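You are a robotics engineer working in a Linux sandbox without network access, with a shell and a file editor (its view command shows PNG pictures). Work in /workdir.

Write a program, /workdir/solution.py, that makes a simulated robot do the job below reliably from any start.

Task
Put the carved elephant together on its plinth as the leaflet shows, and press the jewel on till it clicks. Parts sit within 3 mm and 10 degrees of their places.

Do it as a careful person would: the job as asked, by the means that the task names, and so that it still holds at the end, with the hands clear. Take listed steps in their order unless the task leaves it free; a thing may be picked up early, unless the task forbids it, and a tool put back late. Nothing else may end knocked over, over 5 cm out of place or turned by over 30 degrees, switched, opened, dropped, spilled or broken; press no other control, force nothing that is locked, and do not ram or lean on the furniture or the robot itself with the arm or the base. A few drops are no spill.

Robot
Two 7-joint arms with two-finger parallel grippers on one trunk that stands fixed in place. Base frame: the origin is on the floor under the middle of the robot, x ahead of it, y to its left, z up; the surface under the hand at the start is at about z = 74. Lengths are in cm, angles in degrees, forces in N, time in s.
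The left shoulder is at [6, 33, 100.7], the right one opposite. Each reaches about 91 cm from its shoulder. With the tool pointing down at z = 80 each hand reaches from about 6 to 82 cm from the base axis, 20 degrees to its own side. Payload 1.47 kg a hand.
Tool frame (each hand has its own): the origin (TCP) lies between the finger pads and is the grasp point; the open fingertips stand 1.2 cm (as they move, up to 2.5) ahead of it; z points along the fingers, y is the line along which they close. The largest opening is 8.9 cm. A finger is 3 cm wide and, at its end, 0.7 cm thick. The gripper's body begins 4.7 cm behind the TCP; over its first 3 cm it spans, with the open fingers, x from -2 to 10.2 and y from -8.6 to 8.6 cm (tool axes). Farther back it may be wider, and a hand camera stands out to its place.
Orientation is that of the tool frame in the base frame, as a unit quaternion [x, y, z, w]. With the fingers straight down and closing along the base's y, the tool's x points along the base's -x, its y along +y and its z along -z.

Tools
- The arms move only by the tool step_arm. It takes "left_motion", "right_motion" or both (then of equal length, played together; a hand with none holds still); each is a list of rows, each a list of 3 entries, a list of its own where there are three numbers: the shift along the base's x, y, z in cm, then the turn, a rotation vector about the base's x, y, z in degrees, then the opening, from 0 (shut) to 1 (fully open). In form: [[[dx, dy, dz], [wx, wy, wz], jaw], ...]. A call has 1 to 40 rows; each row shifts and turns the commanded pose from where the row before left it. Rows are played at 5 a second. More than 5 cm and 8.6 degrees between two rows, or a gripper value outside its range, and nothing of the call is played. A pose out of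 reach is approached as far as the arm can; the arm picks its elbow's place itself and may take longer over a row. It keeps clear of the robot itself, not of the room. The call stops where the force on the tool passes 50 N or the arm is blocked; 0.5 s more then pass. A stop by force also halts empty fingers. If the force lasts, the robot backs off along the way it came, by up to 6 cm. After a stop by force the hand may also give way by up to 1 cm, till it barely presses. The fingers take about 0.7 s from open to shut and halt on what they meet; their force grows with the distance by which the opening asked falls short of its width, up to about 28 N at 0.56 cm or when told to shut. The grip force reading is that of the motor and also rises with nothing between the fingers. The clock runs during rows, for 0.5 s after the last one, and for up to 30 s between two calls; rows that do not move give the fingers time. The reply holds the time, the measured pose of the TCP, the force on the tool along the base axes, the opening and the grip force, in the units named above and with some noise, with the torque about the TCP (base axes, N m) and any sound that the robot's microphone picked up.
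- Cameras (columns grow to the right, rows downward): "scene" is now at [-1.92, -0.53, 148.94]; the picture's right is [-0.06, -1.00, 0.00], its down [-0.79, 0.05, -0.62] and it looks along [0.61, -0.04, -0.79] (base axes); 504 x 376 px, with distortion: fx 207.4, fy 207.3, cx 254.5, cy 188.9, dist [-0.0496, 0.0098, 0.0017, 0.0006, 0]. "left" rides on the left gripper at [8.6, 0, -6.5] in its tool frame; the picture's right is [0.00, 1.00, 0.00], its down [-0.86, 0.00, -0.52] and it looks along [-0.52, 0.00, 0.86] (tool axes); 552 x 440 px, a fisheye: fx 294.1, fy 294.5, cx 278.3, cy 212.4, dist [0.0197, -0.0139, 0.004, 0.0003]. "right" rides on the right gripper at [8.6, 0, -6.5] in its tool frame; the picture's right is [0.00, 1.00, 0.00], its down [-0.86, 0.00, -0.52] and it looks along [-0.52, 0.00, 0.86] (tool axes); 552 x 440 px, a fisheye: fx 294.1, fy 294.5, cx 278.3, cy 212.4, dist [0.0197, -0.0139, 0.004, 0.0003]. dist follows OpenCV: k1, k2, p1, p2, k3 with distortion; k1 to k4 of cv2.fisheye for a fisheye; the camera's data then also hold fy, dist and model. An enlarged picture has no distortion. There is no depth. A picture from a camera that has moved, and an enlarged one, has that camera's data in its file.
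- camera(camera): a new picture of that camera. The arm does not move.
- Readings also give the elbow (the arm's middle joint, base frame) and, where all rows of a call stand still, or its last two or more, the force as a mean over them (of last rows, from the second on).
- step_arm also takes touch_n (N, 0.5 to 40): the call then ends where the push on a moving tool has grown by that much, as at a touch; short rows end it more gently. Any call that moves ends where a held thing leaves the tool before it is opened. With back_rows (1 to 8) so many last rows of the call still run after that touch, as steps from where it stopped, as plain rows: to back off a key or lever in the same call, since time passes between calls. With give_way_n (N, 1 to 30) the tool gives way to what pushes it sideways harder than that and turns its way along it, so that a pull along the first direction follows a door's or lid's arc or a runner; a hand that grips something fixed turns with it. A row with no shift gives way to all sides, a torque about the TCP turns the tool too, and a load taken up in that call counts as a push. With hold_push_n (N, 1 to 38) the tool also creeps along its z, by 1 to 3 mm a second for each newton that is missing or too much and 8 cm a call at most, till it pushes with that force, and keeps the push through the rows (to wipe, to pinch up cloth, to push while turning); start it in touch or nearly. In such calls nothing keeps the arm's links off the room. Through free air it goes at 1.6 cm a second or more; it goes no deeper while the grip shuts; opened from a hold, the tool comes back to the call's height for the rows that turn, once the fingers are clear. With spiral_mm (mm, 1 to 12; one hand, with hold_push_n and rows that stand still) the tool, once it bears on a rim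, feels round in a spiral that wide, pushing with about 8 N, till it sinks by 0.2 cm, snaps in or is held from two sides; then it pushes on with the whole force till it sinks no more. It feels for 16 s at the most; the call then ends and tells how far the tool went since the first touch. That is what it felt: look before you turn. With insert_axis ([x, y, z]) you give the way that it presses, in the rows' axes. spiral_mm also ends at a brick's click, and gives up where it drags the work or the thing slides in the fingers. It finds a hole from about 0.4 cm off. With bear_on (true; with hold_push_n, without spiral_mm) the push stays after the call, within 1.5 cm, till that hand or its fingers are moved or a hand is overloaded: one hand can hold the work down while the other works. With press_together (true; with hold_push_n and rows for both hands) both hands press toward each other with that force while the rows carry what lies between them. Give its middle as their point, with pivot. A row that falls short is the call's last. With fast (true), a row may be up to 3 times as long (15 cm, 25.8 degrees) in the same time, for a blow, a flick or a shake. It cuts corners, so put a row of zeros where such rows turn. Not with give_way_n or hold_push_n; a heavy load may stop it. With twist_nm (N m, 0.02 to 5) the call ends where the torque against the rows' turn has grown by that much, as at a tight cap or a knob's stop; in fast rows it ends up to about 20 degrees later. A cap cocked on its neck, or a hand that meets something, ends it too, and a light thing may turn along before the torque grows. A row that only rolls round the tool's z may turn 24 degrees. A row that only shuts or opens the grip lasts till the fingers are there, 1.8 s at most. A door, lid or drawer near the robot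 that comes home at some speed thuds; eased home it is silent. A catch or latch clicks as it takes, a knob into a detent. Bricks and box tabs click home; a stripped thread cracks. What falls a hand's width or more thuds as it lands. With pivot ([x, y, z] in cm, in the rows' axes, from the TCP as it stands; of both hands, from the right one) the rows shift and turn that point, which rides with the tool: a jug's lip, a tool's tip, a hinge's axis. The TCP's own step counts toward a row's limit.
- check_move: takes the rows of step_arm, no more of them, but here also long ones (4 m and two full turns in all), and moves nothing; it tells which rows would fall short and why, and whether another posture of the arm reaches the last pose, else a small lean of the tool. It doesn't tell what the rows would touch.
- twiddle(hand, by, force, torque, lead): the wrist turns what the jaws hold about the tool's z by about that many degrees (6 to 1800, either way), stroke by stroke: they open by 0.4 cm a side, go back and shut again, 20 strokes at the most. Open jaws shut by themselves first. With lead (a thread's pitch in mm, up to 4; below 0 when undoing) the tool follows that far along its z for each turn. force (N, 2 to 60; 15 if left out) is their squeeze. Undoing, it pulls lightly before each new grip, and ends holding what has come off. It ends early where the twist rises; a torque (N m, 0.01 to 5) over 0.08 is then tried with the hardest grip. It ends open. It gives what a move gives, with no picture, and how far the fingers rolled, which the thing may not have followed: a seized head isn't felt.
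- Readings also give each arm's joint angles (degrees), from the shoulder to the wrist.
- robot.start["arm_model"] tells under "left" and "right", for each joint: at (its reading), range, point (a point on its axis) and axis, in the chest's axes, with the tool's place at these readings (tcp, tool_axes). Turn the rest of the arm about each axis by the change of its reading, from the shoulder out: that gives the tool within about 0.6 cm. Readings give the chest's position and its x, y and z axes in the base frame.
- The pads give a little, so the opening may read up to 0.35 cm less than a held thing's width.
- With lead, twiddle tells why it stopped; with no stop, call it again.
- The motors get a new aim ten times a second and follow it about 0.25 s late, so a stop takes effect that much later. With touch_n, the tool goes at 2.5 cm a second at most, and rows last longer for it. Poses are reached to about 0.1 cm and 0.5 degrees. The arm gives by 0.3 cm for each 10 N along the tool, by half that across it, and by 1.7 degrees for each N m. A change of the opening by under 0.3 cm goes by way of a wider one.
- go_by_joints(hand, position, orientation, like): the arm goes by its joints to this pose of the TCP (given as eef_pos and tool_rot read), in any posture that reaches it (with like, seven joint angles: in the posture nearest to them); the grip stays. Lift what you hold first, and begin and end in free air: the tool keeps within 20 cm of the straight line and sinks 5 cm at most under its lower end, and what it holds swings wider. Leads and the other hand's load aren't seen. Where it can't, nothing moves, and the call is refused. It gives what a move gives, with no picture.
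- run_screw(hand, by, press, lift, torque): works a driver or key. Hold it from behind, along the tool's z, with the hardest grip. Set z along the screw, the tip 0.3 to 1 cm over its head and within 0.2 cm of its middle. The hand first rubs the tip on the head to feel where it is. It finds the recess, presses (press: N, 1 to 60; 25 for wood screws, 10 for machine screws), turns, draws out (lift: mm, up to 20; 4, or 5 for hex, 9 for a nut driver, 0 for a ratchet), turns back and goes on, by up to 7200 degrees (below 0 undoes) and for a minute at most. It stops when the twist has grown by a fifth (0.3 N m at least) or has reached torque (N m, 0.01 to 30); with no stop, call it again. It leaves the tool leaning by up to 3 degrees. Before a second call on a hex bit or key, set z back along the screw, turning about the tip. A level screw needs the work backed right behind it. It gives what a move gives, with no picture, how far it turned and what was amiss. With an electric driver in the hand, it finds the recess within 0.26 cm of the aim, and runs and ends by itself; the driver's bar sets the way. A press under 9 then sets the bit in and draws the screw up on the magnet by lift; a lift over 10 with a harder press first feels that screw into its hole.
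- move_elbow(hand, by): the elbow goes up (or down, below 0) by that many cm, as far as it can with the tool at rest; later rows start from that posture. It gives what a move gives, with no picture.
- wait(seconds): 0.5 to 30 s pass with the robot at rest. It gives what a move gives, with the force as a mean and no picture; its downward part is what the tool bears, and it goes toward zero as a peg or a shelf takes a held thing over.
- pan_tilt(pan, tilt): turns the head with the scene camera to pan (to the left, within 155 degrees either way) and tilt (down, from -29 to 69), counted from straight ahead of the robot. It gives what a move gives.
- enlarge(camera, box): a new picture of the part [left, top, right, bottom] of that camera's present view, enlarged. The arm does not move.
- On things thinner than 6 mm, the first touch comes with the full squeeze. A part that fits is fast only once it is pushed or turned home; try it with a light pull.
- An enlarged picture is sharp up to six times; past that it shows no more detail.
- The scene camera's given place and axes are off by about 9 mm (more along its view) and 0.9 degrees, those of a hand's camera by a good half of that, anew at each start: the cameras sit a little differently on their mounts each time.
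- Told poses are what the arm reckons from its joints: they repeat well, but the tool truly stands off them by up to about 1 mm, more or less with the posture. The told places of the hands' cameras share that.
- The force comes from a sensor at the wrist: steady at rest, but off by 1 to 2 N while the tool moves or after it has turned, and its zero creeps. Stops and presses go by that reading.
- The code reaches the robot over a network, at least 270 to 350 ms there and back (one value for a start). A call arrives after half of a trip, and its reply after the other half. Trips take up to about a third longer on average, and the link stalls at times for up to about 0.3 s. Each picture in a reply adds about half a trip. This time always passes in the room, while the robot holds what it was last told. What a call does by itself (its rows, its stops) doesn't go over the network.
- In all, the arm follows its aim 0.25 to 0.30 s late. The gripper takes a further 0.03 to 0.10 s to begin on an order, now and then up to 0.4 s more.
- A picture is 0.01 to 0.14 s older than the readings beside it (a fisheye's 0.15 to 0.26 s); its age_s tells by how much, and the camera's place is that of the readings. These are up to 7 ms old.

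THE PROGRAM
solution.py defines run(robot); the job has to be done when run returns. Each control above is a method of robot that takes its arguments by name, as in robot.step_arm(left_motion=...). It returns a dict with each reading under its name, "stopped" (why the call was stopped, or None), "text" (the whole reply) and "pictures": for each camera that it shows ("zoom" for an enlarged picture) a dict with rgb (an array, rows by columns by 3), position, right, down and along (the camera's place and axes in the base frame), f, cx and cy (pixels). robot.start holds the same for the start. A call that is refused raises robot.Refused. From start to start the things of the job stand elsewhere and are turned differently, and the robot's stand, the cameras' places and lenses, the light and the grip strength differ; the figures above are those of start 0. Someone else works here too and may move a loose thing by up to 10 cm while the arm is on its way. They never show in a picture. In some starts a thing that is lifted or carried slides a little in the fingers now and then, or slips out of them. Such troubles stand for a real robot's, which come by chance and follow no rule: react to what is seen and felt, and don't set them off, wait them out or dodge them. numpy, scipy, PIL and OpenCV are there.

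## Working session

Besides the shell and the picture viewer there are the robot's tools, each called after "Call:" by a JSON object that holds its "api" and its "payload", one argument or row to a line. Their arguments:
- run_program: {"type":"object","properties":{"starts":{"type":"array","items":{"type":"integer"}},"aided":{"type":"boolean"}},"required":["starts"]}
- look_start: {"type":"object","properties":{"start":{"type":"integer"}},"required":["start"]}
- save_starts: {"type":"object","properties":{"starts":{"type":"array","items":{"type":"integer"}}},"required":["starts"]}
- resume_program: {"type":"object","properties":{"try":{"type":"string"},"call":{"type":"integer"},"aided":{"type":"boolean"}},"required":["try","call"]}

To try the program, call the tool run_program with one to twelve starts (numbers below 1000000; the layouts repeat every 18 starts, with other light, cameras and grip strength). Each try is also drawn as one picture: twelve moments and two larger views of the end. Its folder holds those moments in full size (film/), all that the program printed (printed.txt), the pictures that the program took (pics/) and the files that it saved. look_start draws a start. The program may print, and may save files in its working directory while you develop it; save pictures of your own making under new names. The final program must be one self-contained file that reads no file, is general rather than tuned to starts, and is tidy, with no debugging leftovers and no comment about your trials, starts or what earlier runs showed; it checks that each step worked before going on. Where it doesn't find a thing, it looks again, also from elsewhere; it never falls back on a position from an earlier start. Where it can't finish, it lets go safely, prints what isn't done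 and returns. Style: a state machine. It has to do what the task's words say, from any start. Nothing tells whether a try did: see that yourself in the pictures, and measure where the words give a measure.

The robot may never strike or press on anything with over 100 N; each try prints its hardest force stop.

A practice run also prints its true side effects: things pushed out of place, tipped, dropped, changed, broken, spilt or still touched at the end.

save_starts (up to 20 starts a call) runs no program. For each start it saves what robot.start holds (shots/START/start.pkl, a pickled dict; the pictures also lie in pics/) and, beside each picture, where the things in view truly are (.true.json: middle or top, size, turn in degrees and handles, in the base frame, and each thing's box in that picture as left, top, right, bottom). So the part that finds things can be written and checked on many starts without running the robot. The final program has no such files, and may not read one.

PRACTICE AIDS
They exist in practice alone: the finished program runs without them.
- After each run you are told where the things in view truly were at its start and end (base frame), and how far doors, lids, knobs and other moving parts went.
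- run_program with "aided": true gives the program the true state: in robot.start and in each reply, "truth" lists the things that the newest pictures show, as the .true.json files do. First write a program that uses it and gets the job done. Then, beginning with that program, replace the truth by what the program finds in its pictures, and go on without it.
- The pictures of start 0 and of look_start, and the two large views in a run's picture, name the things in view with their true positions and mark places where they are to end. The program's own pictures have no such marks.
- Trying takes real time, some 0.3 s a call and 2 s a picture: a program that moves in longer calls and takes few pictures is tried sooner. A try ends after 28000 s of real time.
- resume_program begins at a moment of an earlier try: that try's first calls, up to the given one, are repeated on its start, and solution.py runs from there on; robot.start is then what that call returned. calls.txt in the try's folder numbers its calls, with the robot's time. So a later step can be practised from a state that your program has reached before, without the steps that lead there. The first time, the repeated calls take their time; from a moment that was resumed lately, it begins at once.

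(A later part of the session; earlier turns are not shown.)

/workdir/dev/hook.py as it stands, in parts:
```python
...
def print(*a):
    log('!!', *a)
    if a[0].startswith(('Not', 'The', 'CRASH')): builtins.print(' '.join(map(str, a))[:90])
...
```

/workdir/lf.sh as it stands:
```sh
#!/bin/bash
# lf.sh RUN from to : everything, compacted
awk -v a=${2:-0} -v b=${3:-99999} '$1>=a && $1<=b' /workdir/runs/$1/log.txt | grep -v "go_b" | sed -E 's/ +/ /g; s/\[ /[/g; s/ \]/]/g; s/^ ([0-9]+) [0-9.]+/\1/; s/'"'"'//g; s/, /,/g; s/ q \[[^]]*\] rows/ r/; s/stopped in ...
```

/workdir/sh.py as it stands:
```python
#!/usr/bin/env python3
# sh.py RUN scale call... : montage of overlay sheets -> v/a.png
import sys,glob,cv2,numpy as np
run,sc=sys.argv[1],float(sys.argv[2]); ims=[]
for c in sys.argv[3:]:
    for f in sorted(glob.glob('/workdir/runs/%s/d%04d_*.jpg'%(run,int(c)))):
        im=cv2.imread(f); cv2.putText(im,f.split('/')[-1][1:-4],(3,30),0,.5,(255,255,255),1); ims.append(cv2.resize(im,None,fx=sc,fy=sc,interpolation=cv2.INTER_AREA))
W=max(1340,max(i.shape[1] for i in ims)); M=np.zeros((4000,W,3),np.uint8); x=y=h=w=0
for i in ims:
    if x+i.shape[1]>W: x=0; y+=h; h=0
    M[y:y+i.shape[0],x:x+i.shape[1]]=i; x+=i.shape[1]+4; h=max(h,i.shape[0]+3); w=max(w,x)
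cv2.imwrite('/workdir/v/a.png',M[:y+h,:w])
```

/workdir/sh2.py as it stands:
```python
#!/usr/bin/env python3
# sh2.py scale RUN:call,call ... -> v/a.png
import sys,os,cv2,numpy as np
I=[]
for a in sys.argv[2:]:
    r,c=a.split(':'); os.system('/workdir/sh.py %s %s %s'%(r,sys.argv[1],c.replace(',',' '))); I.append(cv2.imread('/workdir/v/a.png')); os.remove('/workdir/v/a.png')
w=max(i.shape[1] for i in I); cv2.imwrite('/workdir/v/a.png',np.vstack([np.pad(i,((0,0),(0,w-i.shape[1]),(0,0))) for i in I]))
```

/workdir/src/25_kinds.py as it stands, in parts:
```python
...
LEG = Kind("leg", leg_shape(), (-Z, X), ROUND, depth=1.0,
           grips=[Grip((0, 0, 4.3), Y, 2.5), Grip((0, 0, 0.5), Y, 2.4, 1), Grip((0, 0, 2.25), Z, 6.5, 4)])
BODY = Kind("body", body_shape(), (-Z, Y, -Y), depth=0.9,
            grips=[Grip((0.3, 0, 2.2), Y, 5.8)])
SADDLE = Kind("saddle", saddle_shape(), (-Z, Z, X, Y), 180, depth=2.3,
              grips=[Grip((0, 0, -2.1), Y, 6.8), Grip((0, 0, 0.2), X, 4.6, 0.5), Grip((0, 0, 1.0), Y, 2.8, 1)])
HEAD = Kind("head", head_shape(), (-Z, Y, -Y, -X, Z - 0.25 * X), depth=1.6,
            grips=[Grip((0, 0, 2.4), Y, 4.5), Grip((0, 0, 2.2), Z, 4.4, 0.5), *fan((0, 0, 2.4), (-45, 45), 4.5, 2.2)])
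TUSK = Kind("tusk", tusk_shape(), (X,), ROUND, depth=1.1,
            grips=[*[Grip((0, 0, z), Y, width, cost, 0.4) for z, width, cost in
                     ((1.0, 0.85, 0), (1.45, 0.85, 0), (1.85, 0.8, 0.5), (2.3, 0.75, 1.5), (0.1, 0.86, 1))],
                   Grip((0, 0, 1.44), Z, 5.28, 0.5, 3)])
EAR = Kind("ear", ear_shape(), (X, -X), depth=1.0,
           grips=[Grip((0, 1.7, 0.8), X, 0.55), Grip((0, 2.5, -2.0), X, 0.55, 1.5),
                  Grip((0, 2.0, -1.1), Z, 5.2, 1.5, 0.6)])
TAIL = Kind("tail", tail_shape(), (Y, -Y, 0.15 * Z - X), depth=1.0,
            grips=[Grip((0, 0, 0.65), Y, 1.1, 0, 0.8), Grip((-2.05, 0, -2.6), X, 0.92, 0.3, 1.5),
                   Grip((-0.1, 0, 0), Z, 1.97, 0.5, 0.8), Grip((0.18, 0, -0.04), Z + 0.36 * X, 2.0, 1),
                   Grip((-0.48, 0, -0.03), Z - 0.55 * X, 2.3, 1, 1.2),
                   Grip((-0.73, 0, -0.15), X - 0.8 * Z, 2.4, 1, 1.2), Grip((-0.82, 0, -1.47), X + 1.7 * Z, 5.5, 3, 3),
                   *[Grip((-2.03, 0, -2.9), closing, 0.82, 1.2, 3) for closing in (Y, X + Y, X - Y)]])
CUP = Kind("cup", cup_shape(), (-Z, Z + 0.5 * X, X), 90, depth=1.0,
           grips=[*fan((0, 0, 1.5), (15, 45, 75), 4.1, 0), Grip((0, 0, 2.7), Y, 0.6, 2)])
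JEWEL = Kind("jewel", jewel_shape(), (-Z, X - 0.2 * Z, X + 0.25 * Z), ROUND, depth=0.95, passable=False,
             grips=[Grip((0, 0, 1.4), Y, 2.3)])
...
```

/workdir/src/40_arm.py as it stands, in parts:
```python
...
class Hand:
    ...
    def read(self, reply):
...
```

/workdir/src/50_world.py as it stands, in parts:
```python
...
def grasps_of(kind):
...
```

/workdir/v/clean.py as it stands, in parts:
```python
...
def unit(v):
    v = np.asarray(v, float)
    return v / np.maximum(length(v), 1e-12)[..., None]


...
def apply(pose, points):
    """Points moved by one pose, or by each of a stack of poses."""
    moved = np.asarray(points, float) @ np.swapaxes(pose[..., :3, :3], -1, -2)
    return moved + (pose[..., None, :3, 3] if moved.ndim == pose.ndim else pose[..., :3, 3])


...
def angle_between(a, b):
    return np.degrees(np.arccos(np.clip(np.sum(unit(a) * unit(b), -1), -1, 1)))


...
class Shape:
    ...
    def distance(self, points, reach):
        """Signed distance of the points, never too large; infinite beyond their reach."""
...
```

```bash
cd /workdir && W=150 ./lf.sh 033_start114 352 440; echo; W=150 ./lf.sh 033_start105 326 385
```

```text
353 fit head [s,r,r] moved [.03 -0. -.03 -.01 0. .04] d.049 sup [.84 1.] 
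353 PICK head 
354 step r [62.24 -30.26 81.64] w 5.4 r 2 
355 step r [62.21 -29.02 77.3] w 5.4 r 15 {touch_n: 3.5} 
356 step r [62.21 -29.03 77.31] w 4.35 r 1 
357 step r [62.21 -29.03 77.31] w 4.35 r 1 
358 step r [62.26 -29.04 84.33] w 3.84 r 10 
359 step r [62.25 -29.02 84.28] w 3.33 r 1 
360 step r [62.25 -29.02 84.28] w 2.85 r 1 
360 !! head: the head slipped out of the fingers
360 RECOVER head 
361 step r [62.15 -29.03 84.29] w 2.85 r 1 
361 SEEK head 
370 stock head .89 [61. -19.] MISSING []
370 CHOOSE head 
370 LOCATE head 
375 fit head [s,l,r] moved [.11 -.12 -.07 2.3 1.19 .54] d.088 sup [.84 1.] 
375 PLAN head 
375 stance right cost .3 tilt 2 tip [-.39 0. 3.85] dir [-.26 0. .97]
375 APPROACH head 
376 step r [56.95 -25.77 90.03] w 5.43 r 1 
379 fit head [s,l,r,r] moved [-.01 0. .06 .03 -.07 .01] d.068 sup [.85 1.] 
379 PICK head 
380 step r [60.76 -21.11 81.66] w 5.43 r 2 
381 step r [60.75 -21.35 77.27] w 5.43 r 15 {touch_n: 3.5} 
382 step r [60.75 -21.31 77.2] w 4.35 r 1 
383 step r [60.75 -21.32 77.2] w 4.35 r 1 
384 step r [60.79 -21.29 84.29] w 4.35 r 10 
384 ROUTE head 
386 fit head [r,s] moved [.02 -.04 -.03 -.63 -.65 -.04] d.041 sup [.9 1.] 
386 stance right cost .3 tilt 2 tip [-.39 0. 3.85] dir [-.26 0. .97]
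386 SET_DOWN head 
390 step r [49.72 8.54 77.22] w 4.35 r 20 {touch_n: 3} TOUCH; the commanded pose now lies on the rows line,as far along as 
391 step r [49.63 8.68 77.29] w 4.35 r 1 
392 step r [49.64 8.68 77.29] w 5.25 r 3 
393 step r [49.52 8.77 84.22] w 5.25 r 8 
393 CHOOSE head 
393 LOCATE head 
396 fit head [s,l,r] moved [.1 .22 .07 .82 -1.73 .3] d.109 sup [.85 1.] 
396 PLAN head 
396 stance left cost .2 tilt 3 tip [-.39 0. 3.85] dir [-.26 0. .97]
396 APPROACH head 
397 step l [41.13 25.07 115.85] w 5.37 r 1 
401 fit head [s,l,r,l] moved [-0. -.04 .04 .06 .22 .03] d.071 sup [.86 1.] 
401 PICK head 
402 step l [49.55 8.88 81.72] w 5.37 r 2 
403 step l [49.57 8.72 77.26] w 5.37 r 15 {touch_n: 3.5} 
404 step l [49.57 8.71 77.2] w 4.41 r 1 
405 step l [49.57 8.71 77.2] w 4.41 r 1 
406 step l [49.57 8.67 84.22] w 4.41 r 10 
406 ROUTE head 
408 fit head [l,s] moved [-.02 -.01 -.05 -.11 .1 .07] d.045 sup [.85 .99] 
411 fit head [s,l,r] moved [-.02 -0. -.03 -.06 .04 .07] d.071 sup [.85 1.] 
411 stance left cost .2 tilt 3 tip [-.39 0. 3.85] dir [-.26 0. .97]
411 SET_DOWN head 
414 step l [49.78 13.59 77.16] w 4.35 r 20 {touch_n: 3} TOUCH; the commanded pose now lies on the rows line,as far along as t
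415 step l [49.78 13.59 77.28] w 4.35 r 1 
416 step l [49.79 13.59 77.28] w 5.25 r 3 
417 step l [49.56 13.61 84.28] w 5.25 r 8 
417 CHOOSE head 
417 LOCATE head 
420 fit head [s,l,r] moved [.14 .15 .11 .17 -1.42 -.43] d.094 sup [.82 1.] 
420 PLAN head 
420 stance left cost .2 tilt 2 tip [-.39 0. 3.85] dir [-.26 0. .97]
420 APPROACH head 
421 step l [49.58 13.61 84.26] w 5.4 r 1 
424 fit head [s,l,r,l] moved [-.02 -.02 .05 .16 .06 .11] d.080 sup [.84 1.] 
424 PICK head 
425 step l [49.58 13.78 81.68] w 5.4 r 2 
426 step l [49.74 13.63 77.19] w 5.4 r 15 {touch_n: 3.5} 
427 step l [49.75 13.61 77.31] w 4.41 r 1 
428 step l [49.75 13.59 77.3] w 4.41 r 1 
429 step l [49.81 13.61 84.32] w 4.41 r 10 
429 ROUTE head 
431 fit head [l,s] moved [-.02 -.01 -.04 .37 -.26 -.74] d.046 sup [.86 .99] 
434 fit head [s,l,r] moved [-.02 -0. -.03 .58 .04 -.02] d.066 sup [.89 .99] 
434 stance left cost .2 tilt 2 tip [-.39 0. 3.85] dir [-.26 0. .97]
434 SET_DOWN head 
435 step l [49.86 13.62 77.34] w 4.41 r 20 {touch_n: 3} TOUCH; the commanded pose now lies on the rows line,as far along as t
436 step l [49.8 13.63 77.4] w 4.41 r 1 
437 step l [49.84 13.62 77.43] w 5.37 r 3 
438 step l [49.69 13.53 84.44] w 5.37 r 8 
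438 CHOOSE head 
438 LOCATE head 

326 step r [77.52 -26.6 81.78] w 5.36 r 2 
327 step r [77.46 -25.46 77.42] w 5.36 r 15 {touch_n: 3.5} 
328 step r [77.45 -25.46 77.42] w 4.37 r 1 
329 step r [77.45 -25.46 77.42] w 4.37 r 1 
330 step r [77.52 -25.44 84.33] w 3.84 r 10 stopped in row 10 (right hand): the held thing left the tool; the commanded pose is now the measured one
331 step r [77.53 -25.45 84.32] w 3.32 r 1 
332 step r [77.53 -25.44 84.32] w 2.85 r 1 
332 !! head: the head slipped out of the fingers
332 RECOVER head 
333 step r [77.43 -25.45 84.46] w 2.85 r 1 
333 SEEK head 
342 stock MISSING [head]
345 stock MISSING [head]
348 stock head .76 [73. -28.] MISSING []
348 CHOOSE head 
348 LOCATE head 
350 fit head [s,r] moved [.07 .1 .02 .4 -.3 1.14] d.159 sup [.8 1.] 
350 PLAN head 
350 stance right cost .9 tilt 1 tip [0. -1.5 2.2] dir [0. -1. 0.]
350 APPROACH head 
351 step r [62.96 -40.19 98.46] w 5.33 r 1 
354 fit head [s,r,r] moved [-.07 -.03 .03 .04 -.09 -.03] d.096 sup [.85 1.] 
354 PICK head 
355 step r [72.8 -25.95 81.62] w 5.33 r 2 
356 step r [72.87 -26.03 77.27] w 5.33 r 15 {touch_n: 3.5} 
357 step r [72.85 -26.04 77.24] w 4.4 r 1 
358 step r [72.89 -26. 84.31] w 4.4 r 10 
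358 ROUTE head 
360 fit head [r,s] moved [-.03 .08 .03 .07 -.31 .24] d.041 sup [.84 1.] 
360 stance right cost .9 tilt 1 tip [0. -1.5 2.2] dir [0. -1. 0.]
360 SET_DOWN head 
365 step r [54.89 4.25 77.68] w 4.4 r 20 {touch_n: 3} TOUCH; the commanded pose now lies on the rows line,as far along as 
366 step r [54.85 4.23 77.75] w 4.4 r 1 
367 step r [54.88 4.25 77.8] w 5.24 r 3 
368 step r [54.9 4.24 84.74] w 5.24 r 8 
368 CHOOSE head 
368 LOCATE head 
371 fit head [s,l,r] moved [-.18 0. .02 .92 .35 1.7] d.090 sup [.86 1.] 
371 PLAN head 
371 stance left cost .8 tilt 2 tip [0. -1.5 2.2] dir [0. -1. 0.]
371 APPROACH head 
372 step l [41.19 25.08 115.86] w 5.24 r 1 
376 fit head [s,l,r,l] moved [-.01 .01 .03 -0. 0. -.07] d.071 sup [.88 1.] 
376 PICK head 
377 step l [54.43 4.32 81.69] w 5.24 r 2 
378 step l [54.72 4.24 77.34] w 5.24 r 15 {touch_n: 3.5} 
379 step l [54.71 4.24 77.34] w 4.4 r 1 
380 step l [54.67 4.18 84.3] w 4.4 r 10 
380 ROUTE head 
382 fit head [l,s] moved [-.05 .04 -.01 .04 .43 -.04] d.039 sup [.86 1.] 
385 fit head [s,l,r] moved [-.01 -.03 -.01 .15 .07 .32] d.055 sup [.86 1.] 
385 stance left cost .8 tilt 2 tip [0. -1.5 2.2] dir [0. -1. 0.]
385 SET_DOWN head 
```

```bash
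cd /workdir && sed -n 120,415p src/50_world.py
```

```text
        while len(checked) < 150:
            distances, previous = dijkstra(weights, indices=0, return_predecessors=True)
            if np.isinf(distances[1]):
                break
            route = [1]
            while route[0]:
                route.insert(0, previous[route[0]])
            for a, b in set(zip(route, route[1:])) - checked:
                checked.add((a, b))
                weights[a, b] = 0.7 * weights[a, b] if passable(stops[a], stops[b]) else np.inf
            if np.isfinite(weights[route[:-1], route[1:]]).all():
                return list(stops[route[1:]])
        return None


@dataclass
class Grasps:
    """Ways to hold a part: the tool's pose in the part's frame, the width, a cost and the number of the grip.

    A grasp that is only planned will come out a little differently, so the arm needs some reach to spare.
    """
    tools: np.ndarray
    widths: np.ndarray
    costs: np.ndarray
    grips: np.ndarray
    spare: float = 0.8


def opening_for(width):
    return np.minimum(width + 0.9, FULL_OPENING)


@cache
def grasps_of(kind):
    rows = []
    for number, (middle, closing, width, cost, ticklish) in enumerate(kind.grips):
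        base = shift(*middle) @ swing(Y, closing)
        turned = np.concatenate([base @ turns(Y, np.arange(0, 360, 15)) @ turn(Z, flip) for flip in (0, 180)])
        for deep, aside in itertools.product((0.2, 0.3, 0.41, 0.6, 0.9, 1.5, 2.4), (0, -0.6, 0.6, -1, 1, -1.2, 1.2)):
            unsafe = ticklish * (0.6 / min(deep, 1.5 - abs(aside)) - 0.4) + 0.3 * abs(aside)
            rows += [(tool, width, cost + unsafe, number) for tool in turned @ shift(aside, 0, deep - fingertip(width))]
    tools, widths, costs, grips = map(np.array, zip(*rows))
    fingers = carried(tools, gripper_balls(opening_for(widths))).reshape(-1, 4)
    gaps = (kind.shape.distance(fingers[:, :3], fingers[:, 3] + 0.6) - fingers[:, 3]).reshape(len(tools), -1).min(1)
    costs = costs + 10 * np.maximum(0, 0.4 - gaps)
    return Grasps(*(values[gaps > 0.3] for values in (tools, widths, costs, grips)))


def present_grasp(hand):
    return Grasps(inverse(hand.load.local)[None], np.array([hand.width]), np.zeros(1), np.zeros(1, int), 0)


@dataclass
class Stance:
    """How a hand holds a part where it is taken or left."""
    hand: Hand
    part_pose: np.ndarray
    grasp: np.ndarray
    width: float
    posture: np.ndarray
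    cost: float = 0.0
    grip: int = 0

    @property
    def opening(self):
        return opening_for(self.width)

    @property
    def tool(self):
        return self.part_pose @ self.grasp


class Stances:
    """The stances of one hand for each grasp and each of some poses of a part, examined only when needed.

    The empty hand comes and goes along its fingers.  The part comes and goes along its outlet, and upward beyond.
    """
    BACK_OFF, LIFT, GRAZE = 7.0, 5.0, -0.05

    def __init__(self, world, hand, part, grasps, poses, outlet):
        self.world, self.hand, self.part = world, hand, part
        self.grasps, self.poses, self.outlet = grasps, poses, outlet
        self.costs = np.array([self.estimate(pose @ grasps.tools) for pose in poses]).T
        self.examined = np.isinf(self.costs)
        self.postures = {}

    def estimate(self, tools):
        rise = tools[:, 2, :3]
        bottom = (tools[:, 2, 3] + rise[:, 2] * fingertip(self.grasps.widths) - 1.5 * np.abs(rise[:, 0])
                  - (opening_for(self.grasps.widths) / 2 + 0.5) * np.abs(rise[:, 1]))
        stretch = self.hand.arm.stretch(tools)
        possible = (rise[:, 2] < 0.1) & (bottom > self.world.table.pose[2, 3] - 0.05) & (stretch < Arm.LONGEST)
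        across = np.maximum(0, -10 - tools[:, 1, 3] * np.sign(self.hand.arm.shoulder[1]))
        costs = 0.8 * (1 + rise[:, 2]) + 0.2 * (1 - rise[:, 0]) + 0.15 * across
        for failed in self.hand.mishaps:
            costs += np.maximum(0, 4 - length(((tools - failed) * (4, 4, 4, 1)).reshape(-1, 16)))
        return np.where(possible, costs, np.inf)

    def examine(self, rows):
        """Works out the true cost of the most promising stance for each of the grasps."""
        columns = self.costs[rows].argmin(1)
        fresh = ~self.examined[rows, columns]
        rows, columns = rows[fresh], columns[fresh]
        self.examined[rows, columns] = True
        tools = self.poses[columns] @ self.grasps.tools[rows]
        widths = self.grasps.widths[rows]
        shut, opened = (carried(tools, gripper_balls(opening)) for opening in (widths, opening_for(widths)))
        moves = [(opened, 0.12 * back, -back * tools[:, :3, 2]) for back in (0, 1.5, 3.5, self.BACK_OFF)]
        way_out = [*np.linspace(0, self.outlet, 2 + int(length(self.outlet) / 3.3)),
                   self.outlet + self.LIFT / 2 * Z, self.outlet + self.LIFT * Z]
        moves += [(shut, max(0.15, 0.06 * length(move)), np.tile(move, (len(rows), 1))) for move in way_out]
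        gaps = np.ones(len(rows))
        for grippers, margin, move in moves:
            live = np.flatnonzero(gaps >= self.GRAZE)
            moved = grippers[live] + np.insert(move[live], 3, 0, axis=1)[:, None]
            gaps[live] = np.minimum(gaps[live], self.world.clearance(moved, [self.part], 1.4, feeling=True) - margin)
        self.costs[rows, columns] += np.interp(gaps, (self.GRAZE, 0.15, 0.5), (10, 1.8, 0), left=np.inf)

        rows, columns, tools = (values[gaps >= self.GRAZE] for values in (rows, columns, tools))
        parked = self.hand.other.balls(REST_POSTURE[None])[0]
        postures, costs = self.world.postures(self.hand, tools, parked)
        back, up = self.BACK_OFF + self.grasps.spare, self.LIFT + self.grasps.spare
        for end in (tools @ shift(0, 0, -back), shifted(tools, self.outlet + up * Z)):
            live = np.flatnonzero(np.isfinite(costs))
            ends, changes = self.hand.arm.follow(end[live], postures[live])
            free = self.world.arm_clearance(self.hand, ends, parked, links_only=True) > 1
            costs[live] += np.where(free & (changes < 50), 0, np.inf)
        self.costs[rows, columns] += costs
        self.postures.update(zip(zip(rows, columns), postures))

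    def proven(self, rows):
        return np.where(self.examined[rows], self.costs[rows], np.inf)

    def stance(self, row):
        column, grasps = self.proven(row).argmin(), self.grasps
        return Stance(self.hand, self.poses[column], grasps.tools[row], grasps.widths[row],
                      self.postures[row, column], self.costs[row, column] + grasps.costs[row], grasps.grips[row])


def taking_stances(world, hand, part, pose):
    return Stances(world, hand, part, grasps_of(part.kind), pose @ part.kind.spins, 2 * Z)


def cheapest(tables, grip=None, count=1):
    """The numbers of so many grasps, of one grip or of any, that do about best in all the tables of stances."""
    rows = np.flatnonzero((tables[0].grasps.grips == grip) | (grip is None))
    own = tables[0].grasps.costs[rows]
    for patience in itertools.count(0.0, 0.15):
        hoped = own + sum(table.costs[rows].min(1) for table in tables)
        proven = own + sum(table.proven(rows).min(1) for table in tables)
        best = np.argsort(proven)[:count]
        pending = np.flatnonzero((hoped < proven) & (hoped < proven[best[-1]] - patience))
        if not len(pending):
            return rows[best[np.isfinite(proven[best])]]
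        batch = rows[pending[np.argsort(hoped[pending])[:200]]]
        for table in tables:
            table.examine(batch)
            batch = batch[np.isfinite(table.costs[batch].min(1))]


def least_cost(table):
    return min([table.stance(row).cost for row in cheapest([table])], default=np.inf)


def assortment(table, count):
    """The best few stances for each grip."""
    return [table.stance(row) for grip in np.unique(table.grasps.grips) for row in cheapest([table], grip, count)]


def direct_plans(takes, leaves):
    """The cost and the first stance of the best way, if any, to take and leave a part with one grasp."""
    return [(takes.stance(row).cost + leaves.stance(row).cost, takes.stance(row)) for row in cheapest([leaves, takes])]


def handover_pair(kind, givings, takings):
    """The best (cost, giver's stance, taker's grasp, taker's stance) that leave each other room, or None."""
    best = None
    spins = kind.spins[::max(1, len(kind.spins) // 8)]
    takings = [(stance, spin @ stance.grasp) for stance in takings for spin in spins]
    if not givings or not takings:
        return None
    tools = np.array([grasp for _, grasp in takings])
    opened = gripper_balls([stance.opening for stance, _ in takings])
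    opened[:, -len(PALM_BALLS):, 3] += 0.7
    costs = np.array([stance.cost for stance, _ in takings])
    for giving in sorted(givings, key=lambda stance: stance.cost):
        totals = giving.cost + costs + 0.5 * (1 + tools[:, :3, 2] @ giving.grasp[:3, 2])
        rows = np.flatnonzero((tools[:, :3, 2] @ giving.grasp[:3, 2] < 0.3) & (totals < (best[0] if best else np.inf)))
        gaps = np.ones(len(rows))
        for giver_back, taker_back in ((0, 0), (0, 2), (2, 0), (0, 5), (5, 0)):
            giver = carried(giving.grasp, gripper_balls([giving.opening])[0] - (0, 0, giver_back, 0))
            gaps = np.minimum(gaps, ball_gaps(carried(tools[rows], opened[rows] - (0, 0, taker_back, 0)), giver))
            rows, gaps = rows[gaps > 0.4], gaps[gaps > 0.4]
        for row, total in zip(rows, totals[rows] + 2 * (1 - gaps)):
            if best is None or total < best[0]:
                best = total, giving, tools[row], takings[row][0]
    return best


def meeting(world, giver, grasp):
    """The posture in which a hand should offer its load, and the one in which the other should wait; or None."""
    taker = giver.other
    poses = np.tile(np.eye(4), (1500, 1, 1))
    poses[:, :3, :3] = Rotation.random(len(poses), random_state=0).as_matrix()
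    poses[:, :3, 3] = world.front * X + np.random.default_rng(0).uniform((12, -25, 86), (28, 25, 104), (len(poses), 3))
    offers, takes = poses @ inverse(giver.load.local), poses @ grasp
    natural = sum((tools[:, :3, 2] * unit(poses[:, :3, 3] - hand.arm.shoulder - 25 * Z)).sum(1)
                  for hand, tools in ((giver, offers), (taker, takes)))
    rows = np.argsort(-natural)[:200]
    offers, takes = offers[rows], takes[rows]
    giving, giver_costs = world.postures(giver, offers, NO_BALLS)
    taking, taker_costs = world.postures(taker, takes, NO_BALLS)
    waiting, advance = taker.arm.follow(takes @ shift(0, 0, -Stances.BACK_OFF), taking)
    leaving, retreat = giver.arm.follow(offers @ shift(0, 0, -Stances.BACK_OFF), giving)
    costs = giver_costs + taker_costs + (advance + retreat) / 50 + 0.06 * (poses[rows, 2, 3] - poses[rows, 0, 3])
    for row in np.argsort(costs)[:np.isfinite(costs).sum()]:
        stands = ((giver, np.array([giving[row], leaving[row]])), (taker, np.array([taking[row], waiting[row]])))
        bulks = [hand.balls(postures)[0, -hand.bulk:] for hand, postures in stands]
        if ball_gaps(*bulks) > 1 and all(world.arm_clearance(*stand, NO_BALLS).min() > 2.5 for stand in stands):
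            return giving[row], waiting[row]
    return None


def slanted_tools(yaws, pitches, rolls):
    return np.array([turn(Z, yaw) @ turn(Y, 180 + pitch) @ turn(X, roll)
                     for yaw, pitch, roll in grid(yaws, pitches, rolls)])


def dragging_stances(world, part):
    """Stances for pressing shut fingers on top of a low part, each with a free shift along the table.

    They press behind the middle, or the part would tip over.
    """
    skin, table = apply(part.pose, part.shape.skin), world.table.pose
    points = apply(part.pose, part.shape.points)
    top = points[points[:, 2] > points[:, 2].max() - 0.05].mean(0)
    if part.bottom > table[2, 3] + 0.9 or top[2] > table[2, 3] + 3.2:
        return
    tools = slanted_tools(range(0, 360, 30), range(-60, 61, 15), (-25, 0, 25))
    corners = np.sign(tools[:, 2, :3].round(3)) * (1.45, 0.35, fingertip(0))
    tools = shifted(tools, top + np.einsum("nij,nj->ni", tools[:, :3, :3], corners))
    for bearing, far in grid(range(0, 360, 30), (4, 8)):
        move = apply(turn(Z, bearing), far * X)
        gaps = world.clearance(np.insert(skin + np.linspace(0, move, 9)[:, None] + 0.5 * Z, 3, 0, axis=2), [part])
        inside = (TABLE_HALF - np.abs(apply(inverse(table), skin + move)))[:, :2].min()
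        if gaps.min() > min(gaps[0], 0.4) - 0.1 and inside > 2.5:
            presses = Grasps(inverse(part.pose) @ shifted(tools, -0.2 * unit(move)), *np.zeros((3, len(tools))))
            for hand in world.hands:
                options = Stances(world, hand, part, presses, part.pose[None], move)
                yield from ((options.stance(row), move) for row in cheapest([options]))


def open_spots(world, hand, side):
    """Places on the table with room for a hand's load, first the handy ones near some y."""
    part, table = hand.load, world.table.pose
    spots = apply(table, grid(np.arange(-24, 5, 2), np.arange(-30, 31, 2), [0]))
    skins = np.vstack([apply(thing.pose, thing.shape.skin) for thing in world.known(part)[1:]])
    room = (cdist(spots[:, :2], skins[:, :2]) - 0.3 * (skins[:, 2] - table[2, 3])).min(1)
    merits = (np.minimum(room, 7) - 0.12 * length((spots - (52, side, 0))[:, :2])
              - 0.3 * np.maximum(0, world.front + 16 - spots[:, 0]))
    merits[room < 0.7 * part.shape.radius] = -np.inf
    while np.isfinite(merits).any():
        spot = spots[merits.argmax()]
        merits[length(spots - spot) < 7] = -np.inf
        yield spot


def resting_stances(world, hand, side):
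    """Stances for laying a hand's load on open table, each with the pose it will rest in."""
    part = hand.load
    gripper = carried(inverse(part.local), np.vstack(gripper_balls([hand.width, opening_for(hand.width)])))
    for spot, quarter in itertools.product(open_spots(world, hand, side), (0, 180, 90, 270)):
        rests = np.array([shift(*spot) @ part.kind.resting(down, quarter + yaw) @ spin for down in part.kind.rests
                          for yaw in (0, -30, 30) for spin in part.kind.spins])
        drops = np.maximum(0, spot[2] + 0.15 - lowest(carried(rests, gripper)))
        rests, drops = (values[drops <= min(drops.min() + 0.05, 0.8)] for values in (rests, drops))
        if len(rests):
            options = Stances(world, hand, part, present_grasp(hand), shifted(rests, np.outer(drops, Z)), 2 * Z)
            if len(cheapest([options])):
                yield options.stance(0), rests[options.proven(0).argmin()]


def leaning_stances(world, hand, side):
    """The same for a load that cannot be laid flat as it is held: it is brought low, to settle by itself."""
    part = hand.load
    tools = slanted_tools(range(0, 360, 45), range(-60, 61, 20), range(-40, 41, 20))
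    tools = shifted(tools, np.outer(0.1 - lowest(carried(tools, hand.tool_balls())), Z))
    heights = (tools @ part.local @ np.append(part.shape.centre, 1))[:, 2]
    for spot in open_spots(world, hand, side):
        poses = shifted(tools[heights <= np.quantile(heights, 0.25)], spot) @ part.local
        options = Stances(world, hand, part, present_grasp(hand), shifted(poses, 0.3 * Z), 2 * Z)
        if len(cheapest([options])):
            yield options.stance(0), poses[options.proven(0).argmin()]
```

```bash
cd /workdir && cat dev/dry.py dev/fake.py; sed -n '/^def body_shape/,/^def tusk_shape/p;/^def cup_shape/,/^def ear_holder_shape/p' src/20_models.py
```

```text
"""dry run of the state machine with a kinematic robot and perfect sight: dry.py RUN_startS/sNNNN ..."""
exec(open('/workdir/dev/ld.py').read())
def about(p,m): return shift(*p)@m@shift(*-p)
class Dry:
    class Refused(Exception): pass
    def __init__(s,job): s.job=job; s.start={}; s.q={h.name:h.posture.copy() for h in job.rig.hands}; s.w={h.name:h.width for h in job.rig.hands}; s.H={h.name:h for h in job.rig.hands}; s.clock=0; s.pics=0
    def pose(s,n): return s.H[n].arm.forward(s.q[n][None])[0][0]
    def reply(s,stopped=None):
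        r=dict(stopped=stopped,text='heard: snap',clock=s.clock)
        for n in s.q: P=s.pose(n); r.update({n+'_eef_pos':P[:3,3],n+'_tool_rot':Rotation.from_matrix(P[:3,:3]).as_quat(),n+'_joint angles':s.q[n],n+'_contact_force':[0,0,0],n+'_width':round(s.w[n],2)})
        return r
    def wait(s,seconds): s.clock+=.9; return s.reply()
    def go_by_joints(s,hand,position,orientation,like): s.clock+=1.2+np.abs(s.q[hand]-like).max()/55; s.q[hand]=np.array(like); return s.reply()
    def enlarge(s,camera,box):
        c=s.job.eyes.head if camera=='scene' else s.H[camera].camera; P=c.carrier.pose@c.mount; s.pics+=1
        return dict(text="",pictures=dict(zoom=dict(rgb=np.zeros((c.size[1],c.size[0],3),np.uint8),f=c.focal*.7,cx=c.centre[0],cy=c.centre[1],position=P[:3,3],right=P[:3,0],down=P[:3,1],along=P[:3,2])))
    def step_arm(s,left_motion=None,right_motion=None,**kw):
        n='left' if left_motion else 'right'; rows=left_motion or right_motion; h=s.H[n]; st=s.job.state.name; s.clock+=.9+.2*len(rows)
        d=np.sum([r[0] for r in rows],0); w=np.sum([r[1] for r in rows],0); stop=None; assert len(rows)<=40 and max(length(np.array(r[1])) for r in rows)<8.6
        if kw and h.load and st in('INSERT','SET_DOWN','PRESS'):
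            left=s.job.step.error(h.load)[1] if st!='SET_DOWN' else (h.balls()[:-h.bulk]@(0,0,1,-1)).min()-s.job.world.table.pose[2,3]
            if length(d)>left: d=unit(d)*left; stop='touch'
        if length(d)+length(w)>1e-3:
            P=s.pose(n); G=shifted(about(P[:3,3],turn(w))@P,d); q,c=h.arm.follow(G[None],s.q[n])
            if np.isfinite(c[0]): s.q[n]=q[0]
            else: s.notes.append('short@'+st)
        o=rows[-1][2]*FULL_OPENING; s.w[n]=max(o,s.w[n]) if h.load else max(o,s.job.stance.width) if st in('PICK','HAND_OVER') and o<s.job.stance.width else o
        return s.reply(stop)
def match(*a,**k): pass
def support(*a,**k): return 1.,1.
_sheet=lambda *a,**k:None
_look=Eyes.look
def _look2(s,camera,point,radius):
    if _look(s,camera,point,radius): v=s.imagine(camera,camera.lens.pose[:3,3],point,radius); v.camera=camera; return v
Eyes.look=_look2
def dry(p,prep=None):
    global _LOG,print
    job=load(p); _LOG=open('/workdir/v/dry_%s.txt'%p.split('/')[0].split('start')[1],'w'); r=Dry(job); r.notes=[]; job.rig.robot=_Robot(r); t0=time.time(); _D['calls']=0
    print=lambda *a:(log('!!',*a),r.notes.append(' '.join(a)[:70]))
    if not job.steps[1].part:
        pl=job.steps[0].part
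        if pl.pose[:2,0]@pl.centre[:2]>0: pl.local=pl.local@turn(Z,180)
        job.steps=leaflet_steps(pl,job.rig.hands[0].arm.shoulder); job.state=State.CHOOSE
    if prep: prep(job)
    job.run(); _dump(job,'/workdir/runs/dry/%s.pkl'%p.split('/')[0].split('start')[1]); T=open(_LOG.name).read()
    builtins.print(p,'sim %.0f calls %d pics %d cpu %.0f'%(r.clock,_D['calls'],r.pics,time.time()-t0),'HO',re.findall(r'HAND_OVER (.*?) \(',T),'DR',re.findall(r'DRAG (.*?) \(',T),'SD',re.findall(r'SET_DOWN (.*?) \(',T),dict(Counter(r.notes)),'costs',[c for c in re.findall(r'stance \w+ cost (\S+)',T) if float(c)>4],flush=True)
if 'dry.py' in sys.argv[0]:
    for p in sys.argv[1:]: dry(p)
"""a world from the truth files, for trying the planner without the simulator"""
def fake_world(s):
    st=pickle.load(open(f'/workdir/shots/{s}/start.pkl','rb')); hands=[Hand(st,h) for h in('left','right')]; hands[0].other,hands[1].other=hands[::-1]
    for h in hands: h.posture=REST_POSTURE.copy(); h.tool.local=h.arm.forward(h.posture[None])[0][0]
    w=World(hands); T=truths(s); p=st['pictures']['scene']; neck=Thing(None,told(p)); lens=Thing(parent=neck)
    K=np.array([[p['f'],0,p['cx']],[0,p['fy'],p['cy']],[0,0,1]]); full=View(lens,p['f'],(p['cx'],p['cy']),(504,376),cv2.undistort(p['rgb'],K,np.array(p['dist'])))
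    c=np.array([*[(36,-53.8),(36,-48.8),(26,-58.8),(36,-48.8),(41,-48.8),(41,-58.8),(26,-53.8),(26,-58.8),(26,-48.8),(26,-58.8),(36,-48.8),(31,-58.8),(26,-48.8),(31,-48.8),(36,-48.8),(41,-53.8),(36,-48.8),(26,-48.8)][s],74]); w.table=Thing(TABLE,shift(*c+TABLE_HALF))
    lf=search([full],LEAFLET,[turn(Z,a) for a in range(-5,6,5)],LEAFLET.places(c+(42,45,0),(6,15,0)),[],1,.1)[0]
    w.things.append(Thing(LEAFLET,shift(c[0]+42,lf.pose[1,3],74)@turn(Z,heading(lf.pose)))); w.things.append(Thing(LEG_HOLDER,shift(*c+(28.7,72.5,0))@turn(Z,90)))
    for t in T:
        at=shift(*t['centre'][:2],74); n=t['name']
        for k in (PLINTH,BODY,SADDLE,HEAD,JEWEL,CUP,LEG):
            if n.endswith(k.name): w.things.append(Thing(k,at@(k.resting(-Z,t['yaw']) if t['tilt']<20 else k.resting(X,0))))
        if n.endswith(' ear'): w.things.append(Thing(EAR,at@turn(Z,t['yaw'])@shift(0,-1.6,5.23)@turn(X,-3)))
        if n.endswith('tusk'): w.things.append(Thing(TUSK,at@turn(Z,t['yaw'])@shift(-1.54,0,1.77)@turn(Y,89)))
        if n.endswith('tail'): w.things.append(Thing(TAIL,at@turn(Z,t['yaw'])@untwist([1,1.35,.61+t['centre'][2]-74.5,-90,-3.6,-3.7])))
    e=w.of(EAR); e=min(e,key=lambda t:t.pose[:3,3]@e[0].pose[:3,0]); w.things.append(Thing(EAR_HOLDER,e.pose@turn(X,3)@shift(0,1.6,-5.23)))
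    k=w.of(TUSK); m=(k[0].pose+k[1].pose)/2@turn(Y,-89); w.things.append(Thing(TUSK_REST,shift(*m[:2,3],74)@turn(Z,heading(m))@shift(1.48,0,0)))
    return w,c
def body_shape():
    return Shape(
        ("red", loft(2.77, (0, 4.90, 2.56), (0.80, 5.25, 2.74), (1.92, 5.60, 2.90), (3.36, 5.47, 2.82),
                     (4.77, 4.64, 2.38), (BACK_TOP, 2.75, 1.43))),
        ("red", loft(2.77, (0.83, 2.69, 1.04), (1.55, 3.32, 1.42), (NECK_TOP, 3.38, 1.50)) + 6.02 * X),
        ("pale", post((BACK_TOP, 0.45, 0.45), (7.68, 0.45, 0.45), (7.90, 0.33, 0.33))),
        ("pale", post((0, 0.55, 0.55), (1.38, 0.55, 0.55), (1.60, 0.43, 0.43)) + NECK),
        ("gold", lathe((-2, 0.82), (-0.13, 0.81), (0, 0.75)) + RUMP),
        ("hole", square_hole(0, 0.34, 0.34) + RUMP),
        *[("hole", round_hole(0, 0.45) + at) for at in LEG_HOLES])


def saddle_shape():
    half, top = 2.30, 0.38
    ridge, knee, hem = [(1.49, 0), (1.63, top)], [(2.54, -0.74), (2.88, -0.55)], [(2.96, -2.15), (3.32, -2.10)]
    return Shape(
        ("cloth", plate(half, *ridge, *[(-y, z) for y, z in ridge])),
        *mirrored("cloth", plate(half, *ridge, *knee)),
        *mirrored("cloth", plate(half, *knee, *hem)),
        *mirrored("gold", plate(half, *hem, (3.02, -3.01), (3.40, -2.99))),
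        ("gold", lathe((top, 1.40), (1.20, 1.40), (SADDLE_TOP, 1.30), count=32)),
        ("hole", square_hole(SADDLE_TOP, 0.49, 0.49)))


def head_shape():
    return Shape(
        ("red", loft(2.60, (0, 1.67, 1.60), (0.71, 2.11, 2.03), (1.79, 2.28, 2.19), (2.91, 2.29, 2.19),
                     (3.86, 2.08, 1.98), (HEAD_TOP, 1.72, 1.65))),
        *tube("red", (1.75, 2.26, 1.06), (2.87, 1.62, 0.87), (3.66, 1.13, 0.77), (4.25, 1.08, 0.74),
              (5.01, 1.38, 0.68), (5.50, 2.08, 0.64), (5.62, 2.96, 0.58), (5.36, 3.95, 0.52),
              (5.11, 4.82, 0.46), (5.29, 5.33, 0.44), (5.68, 5.60, 0.45)),
        *mirrored("gold", apply(TUSK_SOCKET, lathe((-1.30, 0.62), (-0.10, 0.61), (0, 0.57)))),
        *mirrored("hole", apply(TUSK_SOCKET, round_hole(0, 0.34))),
        *mirrored("hole", square_hole(0, 0.29, 0.49) + EAR_SLOT),
        ("hole", square_hole(0, 0.59, 0.59)))


def tusk_shape():
def cup_shape():
    petal = np.vstack([lathe((z, r), count=12) + x * X for z, r, x in
                       ((0, 0.31, 0.90), (0.43, 0.43, 1.38), (1.06, 0.55, 1.55), (1.95, 0.54, 1.55),
                        (CUP_TOP, 0.51, 1.55))])
    return Shape(
        ("pale", lathe((0, 1.19), (1.20, 1.85), (CUP_TOP, 1.80))),
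        *[("pale", apply(turn(Z, angle), petal)) for angle in range(0, 360, PETAL)],
        ("pale", lathe((CUP_TOP, 0.30), (2.84, 0.30), (3.00, 0.22))))


def jewel_shape():
    foot, neck = (0.32, 0.81), (2.60, 0.49)
    return Shape(
        ("gold", lathe((0, 0.80), foot)),
        ("gold", lathe(foot, (0.73, 1.01), (1.38, 1.15), (1.98, 0.99), neck)),
        ("gold", lathe(neck, (3.30, 0.08))),
        ("hole", round_hole(0, 0.33)))


def ear_holder_shape():
```

```bash
cd /workdir && sed -n 1,62p src/40_arm.py; sed -n '/^class Shape/,/^def /p' src/10_math.py | head -80
```

```text
# ------------------------------------------------------------ robot models
# A ball is (x, y, z, radius).  A posture is seven joint angles.

FULL_OPENING = 8.89
REST_POSTURE = np.array([-38, -26, 36, 104, 15, 98, 0], float)


def fingertip(width):
    """How far the fingertips stand ahead of the TCP at an opening."""
    return np.sqrt(5.5 ** 2 - (width / 2 - 0.9) ** 2) - 2.93


def balls(radius, xs, ys, zs):
    return grid(xs, ys, zs, [radius])


FINGER_BALLS = np.vstack([
    balls(0.12, (-0.85, -0.3, 0.3, 0.85), (0.12, 0.5), [-0.12]),
    balls(0.04, (-1.47, 1.47), (0.04, 0.52), [-0.04]),
    balls(0.36, (-1.2, 1.2), [0.36], (-0.75, -1.4, -2.1, -2.9, -3.7)),
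    balls(0.36, (-0.42, 0.42), [0.36], [-0.6]),
    balls(0.69, (-0.3, 0.3), [0.69], (-1.45, -2.3, -3.3)),
    balls(1.0, (-0.5, 0.5), [1.1], [-4.7])])
PALM_BALLS = np.vstack([
    balls(2.0, (-1.2, 1.2), (-3.7, -1.25, 1.25, 3.7), [-6.2]),
    balls(3.9, [0], (-1.9, 1.9), [-9.8]),
    balls(4.7, [0], [0], (-13.5, -17.0)),
    balls(1.6, [0], (-4.6, 4.6), [-16.5]),
    [(9.4, 0, -7.7, 2.8), (5.5, 0, -10.6, 1.8), (-3.3, 0, -9.8, 3.0)]])


def gripper_balls(widths):
    """The gripper at each of the openings, in its tool frame."""
    w = np.asarray(widths, float)[:, None]
    finger = FINGER_BALLS + np.stack([0 * w, w / 2, fingertip(w), 0 * w], -1)
    knee = np.stack([0 * w, 4.6 + 0.37 * w, -3.9 - 0.12 * w - 0.02 * w ** 2, 1.2 + 0 * w], -1)
    links = [knee + share * (finger[:, -1:] * (0, 1, 1, 1) - knee) for share in (0, 0.35, 0.7)]
    side = np.concatenate([finger, *links], 1)
    return np.concatenate([side, side * (1, -1, 1, 1), np.tile(PALM_BALLS, (len(w), 1, 1))], 1)


def carried(poses, local_balls):
    """Balls moved by each of the poses."""
    centres = apply(poses, local_balls[..., :3])
    return np.concatenate([centres, np.broadcast_to(local_balls[..., 3:], centres.shape[:-1] + (1,))], -1)


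def lowest(moving):
    return (moving[..., 2] - moving[..., 3]).min(-1)


def ball_gaps(moving, fixed):
    """The least gap between each set of moving balls and the fixed ones."""
    a, b = np.float32(moving), np.float32(fixed)
    squares = ((length(a[..., :3]) ** 2)[..., None] + (length(b[..., :3]) ** 2)[..., None, :]
               - 2 * a[..., :3] @ np.swapaxes(b[..., :3], -1, -2))
    return (np.sqrt(np.abs(squares)) - a[..., 3:] - b[..., None, :, 3]).min((-1, -2), initial=np.inf)


def angle_about(axis, u, v):
    """The turn about the axis that takes u toward v."""
    return np.degrees(np.arctan2(np.cross(u, v) @ axis, (u * v).sum(-1) - (u @ axis) * (v @ axis)))
class Shape:
    """A union of convex pieces, each given as (material, points)."""

    def __init__(self, *pieces):
        self.materials = np.array([material for material, _ in pieces])
        self.pieces = [np.asarray(points, float) for _, points in pieces]
        self.points = np.vstack(self.pieces)
        self.lows = np.array([p.min(0) for p in self.pieces])
        self.highs = np.array([p.max(0) for p in self.pieces])
        self.centre = (self.lows.min(0) + self.highs.max(0)) / 2
        self.radius = length(self.points - self.centre).max()

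    @cached_property
    def hulls(self):
        return [ConvexHull(p) for p in self.pieces]

    @cached_property
    def planes(self):
        return [np.unique(h.equations.round(5), axis=0).astype(np.float32) for h in self.hulls]

    @cached_property
    def edges(self):
        """For each edge that is no seam: its end points' numbers, its two faces' planes and its piece."""
        ends, faces, owner, first = [], [], [], 0
        for number, hull in enumerate(self.hulls):
            for corner in range(3):
                other = hull.neighbors[:, corner]
                pair = np.stack([hull.equations, hull.equations[other]], 1)
                keep = (other > np.arange(len(other))) & (length(pair[:, 0] - pair[:, 1]) > 1e-4)
                ends.append(np.delete(hull.simplices, corner, 1)[keep] + first)
                faces.append(pair[keep])
                owner.append(np.full(keep.sum(), number))
            first += len(hull.points)
        ends, faces, owner = np.vstack(ends), np.vstack(faces), np.concatenate(owner)
        middles, seam = self.points[ends].mean(1), np.zeros(len(ends), bool)
        for number, planes in enumerate(self.planes):
            alike = (owner != number) & (self.materials[owner] == self.materials[number])
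            seam |= alike & ((middles @ planes[:, :3].T + planes[:, 3]).max(1) < 0.01)
        return ends[~seam], faces[~seam], owner[~seam]

    @cached_property
    def skin(self):
        """Points spread over the surface."""
        weights = np.array([w for w in grid(*[range(7)] * 3) if w.sum() == 6]) / 6
        points = np.vstack([(weights @ h.points[h.simplices]).reshape(-1, 3) for h in self.hulls])
        points = points[np.argsort(-length(points - self.centre))]
        cells = np.round(points / (0.25 + 0.1 * self.radius))
        return points[np.unique(cells, axis=0, return_index=True)[1]]

    def distance(self, points, reach):
        """Signed distance of the points, never too large; infinite beyond their reach."""
        result = np.full(len(points), np.inf)
        rows = np.flatnonzero(box_distance(points, self.lows.min(0), self.highs.max(0)) < reach)
        points, reach = np.float32(points[rows]), np.broadcast_to(reach, len(result))[rows]
        for low, high, planes in zip(self.lows, self.highs, self.planes):
            outside = box_distance(points, low, high)
            near = np.flatnonzero(outside < reach)
            for batch in np.array_split(near, 1 + len(near) // 4000):
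                gap = (planes[:, :3] @ points[batch].T + planes[:, 3:]).max(0)
                gap = np.where(gap > 0, np.maximum(gap, outside[batch]), gap)
                result[rows[batch]] = np.minimum(result[rows[batch]], gap)
        return result

    def cast(self, eye, rays):
        """How far each ray from the eye goes to each piece; infinite if it misses."""
        depth = np.full((len(rays), len(self.pieces)), np.inf)
        middles = (self.lows + self.highs) / 2 - eye
        near = length(middles) ** 2 - (rays @ middles.T) ** 2 < length(self.highs - self.lows) ** 2 / 4
        for number in np.flatnonzero(near.any(0)):
            planes, rows = self.planes[number], np.flatnonzero(near[:, number])
            slope = rays[rows].astype(np.float32) @ planes[:, :3].T + np.float32(1e-12)
            reach = -(planes[:, :3] @ eye + planes[:, 3]).astype(np.float32) / slope
            enter = np.where(slope < 0, reach, -np.inf).max(1)
            hit = (enter > 0) & (enter < np.where(slope > 0, reach, np.inf).min(1))
            depth[rows[hit], number] = enter[hit]
        return depth


def box(xs, ys, zs):
```

```bash
cd /workdir && cat > v/stable.py <<'EOF'
exec(open('/workdir/dev/ld.py').read())
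from scipy.spatial import cKDTree
import heapq
N=20000; i=np.arange(N)+.5; z=1-2*i/N; ph=i*np.pi*(3-5**.5); D=np.c_[np.sqrt(1-z*z)*np.cos(ph),np.sqrt(1-z*z)*np.sin(ph),z]
NB=cKDTree(D).query(D,9)[1][:,1:]
for k in (LEG,BODY,SADDLE,HEAD,TUSK,EAR,TAIL,CUP,JEWEL):
    sh=k.shape; P=np.random.default_rng(0).uniform(sh.lows.min(0),sh.highs.max(0),(200000,3)); com=P[sh.distance(P,.1)<0].mean(0)
    h=((sh.points-com)@D.T).max(0)
    # watershed with persistence
    lab=-np.ones(N,int); par={}; pers={}; 
    def find(a):
        while par[a]!=a: a=par[a]
        return a
    for n in np.argsort(h):
        ls={find(lab[m]) for m in NB[n] if lab[m]>=0}
        if not ls: lab[n]=n; par[n]=n; continue
        m=min((m for m in NB[n] if lab[m]>=0),key=lambda m:h[m]); lab[n]=find(lab[m])
        if len(ls)>1:
            best=min(ls,key=lambda a:h[a])
            for a in ls:
                if a!=best and h[n]-h[a]<0.025: par[a]=best
            ls={find(a) for a in ls}
            if len(ls)>1:
                for a in ls: pers.setdefault(a,h[n]-h[a])
    L=np.array([find(a) for a in lab]); print(k.name,'com',com,'grasps',len(grasps_of(k).tools))
    out=[]
    for a,c in Counter(L).most_common():
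        d=D[a]; ang=[min(angle_between(apply(s,d),unit(r)) for s in k.spins) for r in k.rests]
        for o in out:
            if min(angle_between(apply(s,d),o[0]) for s in k.spins)<10: o[1]+=c/N; break
        else: out.append([d,c/N,h[a],pers.get(a,9),np.argmin(ang),min(ang)])
    for o in out:
        if o[1]>.01: print('    down',o[0],'p %.2f h %.2f barrier %.2f  nearest rest %d at %.0f'%tuple(o[1:]))
EOF
export OMP_NUM_THREADS=1 OPENBLAS_NUM_THREADS=1; python3 v/stable.py
```

```text
leg com [ 0.   -0.    2.35] grasps 6906
    down [ 0.61 -0.79 -0.01] p 1.00 h 1.21 barrier 0.03  nearest rest 1 at 8
body com [ 0.36 -0.01  2.57] grasps 1195
    down [-0.    1.    0.05] p 0.40 h 2.87 barrier 0.76  nearest rest 1 at 3
    down [-0.01 -1.    0.06] p 0.38 h 2.86 barrier 0.76  nearest rest 2 at 3
    down [ 0.01  0.01 -1.  ] p 0.19 h 2.61 barrier 1.02  nearest rest 0 at 1
    down [ 0.44 -0.01  0.9 ] p 0.03 h 4.77 barrier 0.03  nearest rest 2 at 90
saddle com [ 0.   -0.   -0.42] grasps 4710
    down [0.   0.01 1.  ] p 0.37 h 1.73 barrier 0.42  nearest rest 1 at 1
    down [ 0.01  0.01 -1.  ] p 0.17 h 2.63 barrier 0.86  nearest rest 0 at 1
    down [ 0.   -0.75  0.66] p 0.23 h 2.12 barrier 0.03  nearest rest 3 at 41
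    down [ 1.   -0.01  0.02] p 0.23 h 2.33 barrier 0.12  nearest rest 2 at 1
head com [ 0.61 -0.    2.2 ] grasps 3838
    down [-0.03  1.   -0.  ] p 0.32 h 2.21 barrier 0.46  nearest rest 1 at 2
    down [ 0.01 -1.    0.04] p 0.32 h 2.21 barrier 0.46  nearest rest 2 at 3
    down [ 0.01  0.01 -1.  ] p 0.17 h 2.21 barrier 0.46  nearest rest 0 at 1
    down [-0.22  0.03  0.98] p 0.11 h 2.66 barrier 0.17  nearest rest 4 at 2
    down [-1.    0.01 -0.01] p 0.09 h 2.89 barrier 0.06  nearest rest 3 at 1
tusk com [-0.   -0.    1.22] grasps 14112
    down [-0.38 -0.92  0.05] p 1.00 h 0.41 barrier 9.00  nearest rest 0 at 8
ear com [-0.    1.89 -0.57] grasps 7042
    down [-1.    0.01 -0.01] p 0.50 h 0.27 barrier 1.57  nearest rest 1 at 1
    down [1.   0.01 0.01] p 0.50 h 0.27 barrier 1.57  nearest rest 0 at 1
tail com [-0.99 -0.   -0.66] grasps 15784
    down [-0.02  1.   -0.03] p 0.50 h 0.52 barrier 0.61  nearest rest 0 at 2
    down [-0.07 -1.    0.  ] p 0.50 h 0.51 barrier 0.62  nearest rest 1 at 4
cup com [-0.   -0.01  1.16] grasps 7096
    down [ 0.01  0.01 -1.  ] p 0.70 h 1.17 barrier 1.01  nearest rest 0 at 1
    down [-0.12 -0.45  0.88] p 0.30 h 1.73 barrier 0.45  nearest rest 1 at 7
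jewel com [-0.  -0.   1.3] grasps 2352
    down [-0.37 -0.9  -0.21] p 0.93 h 1.10 barrier 0.43  nearest rest 1 at 7
    down [ 0.01  0.01 -1.  ] p 0.07 h 1.31 barrier 0.21  nearest rest 0 at 1
```

```bash
cd /workdir && ./sh2.py 0.9 033_start114:424 033_start105:376; grep -h "slipped out" runs/0[23]*/log.txt | sed 's/.*the \([a-z]*\) slipped.*/\1/' | sort | uniq -c; ls -d runs/0[23]*_start* | wc -l
```

```text
      2 ear
      3 head
      3 leg
      1 saddle
      5 tail
      3 tusk
62
```

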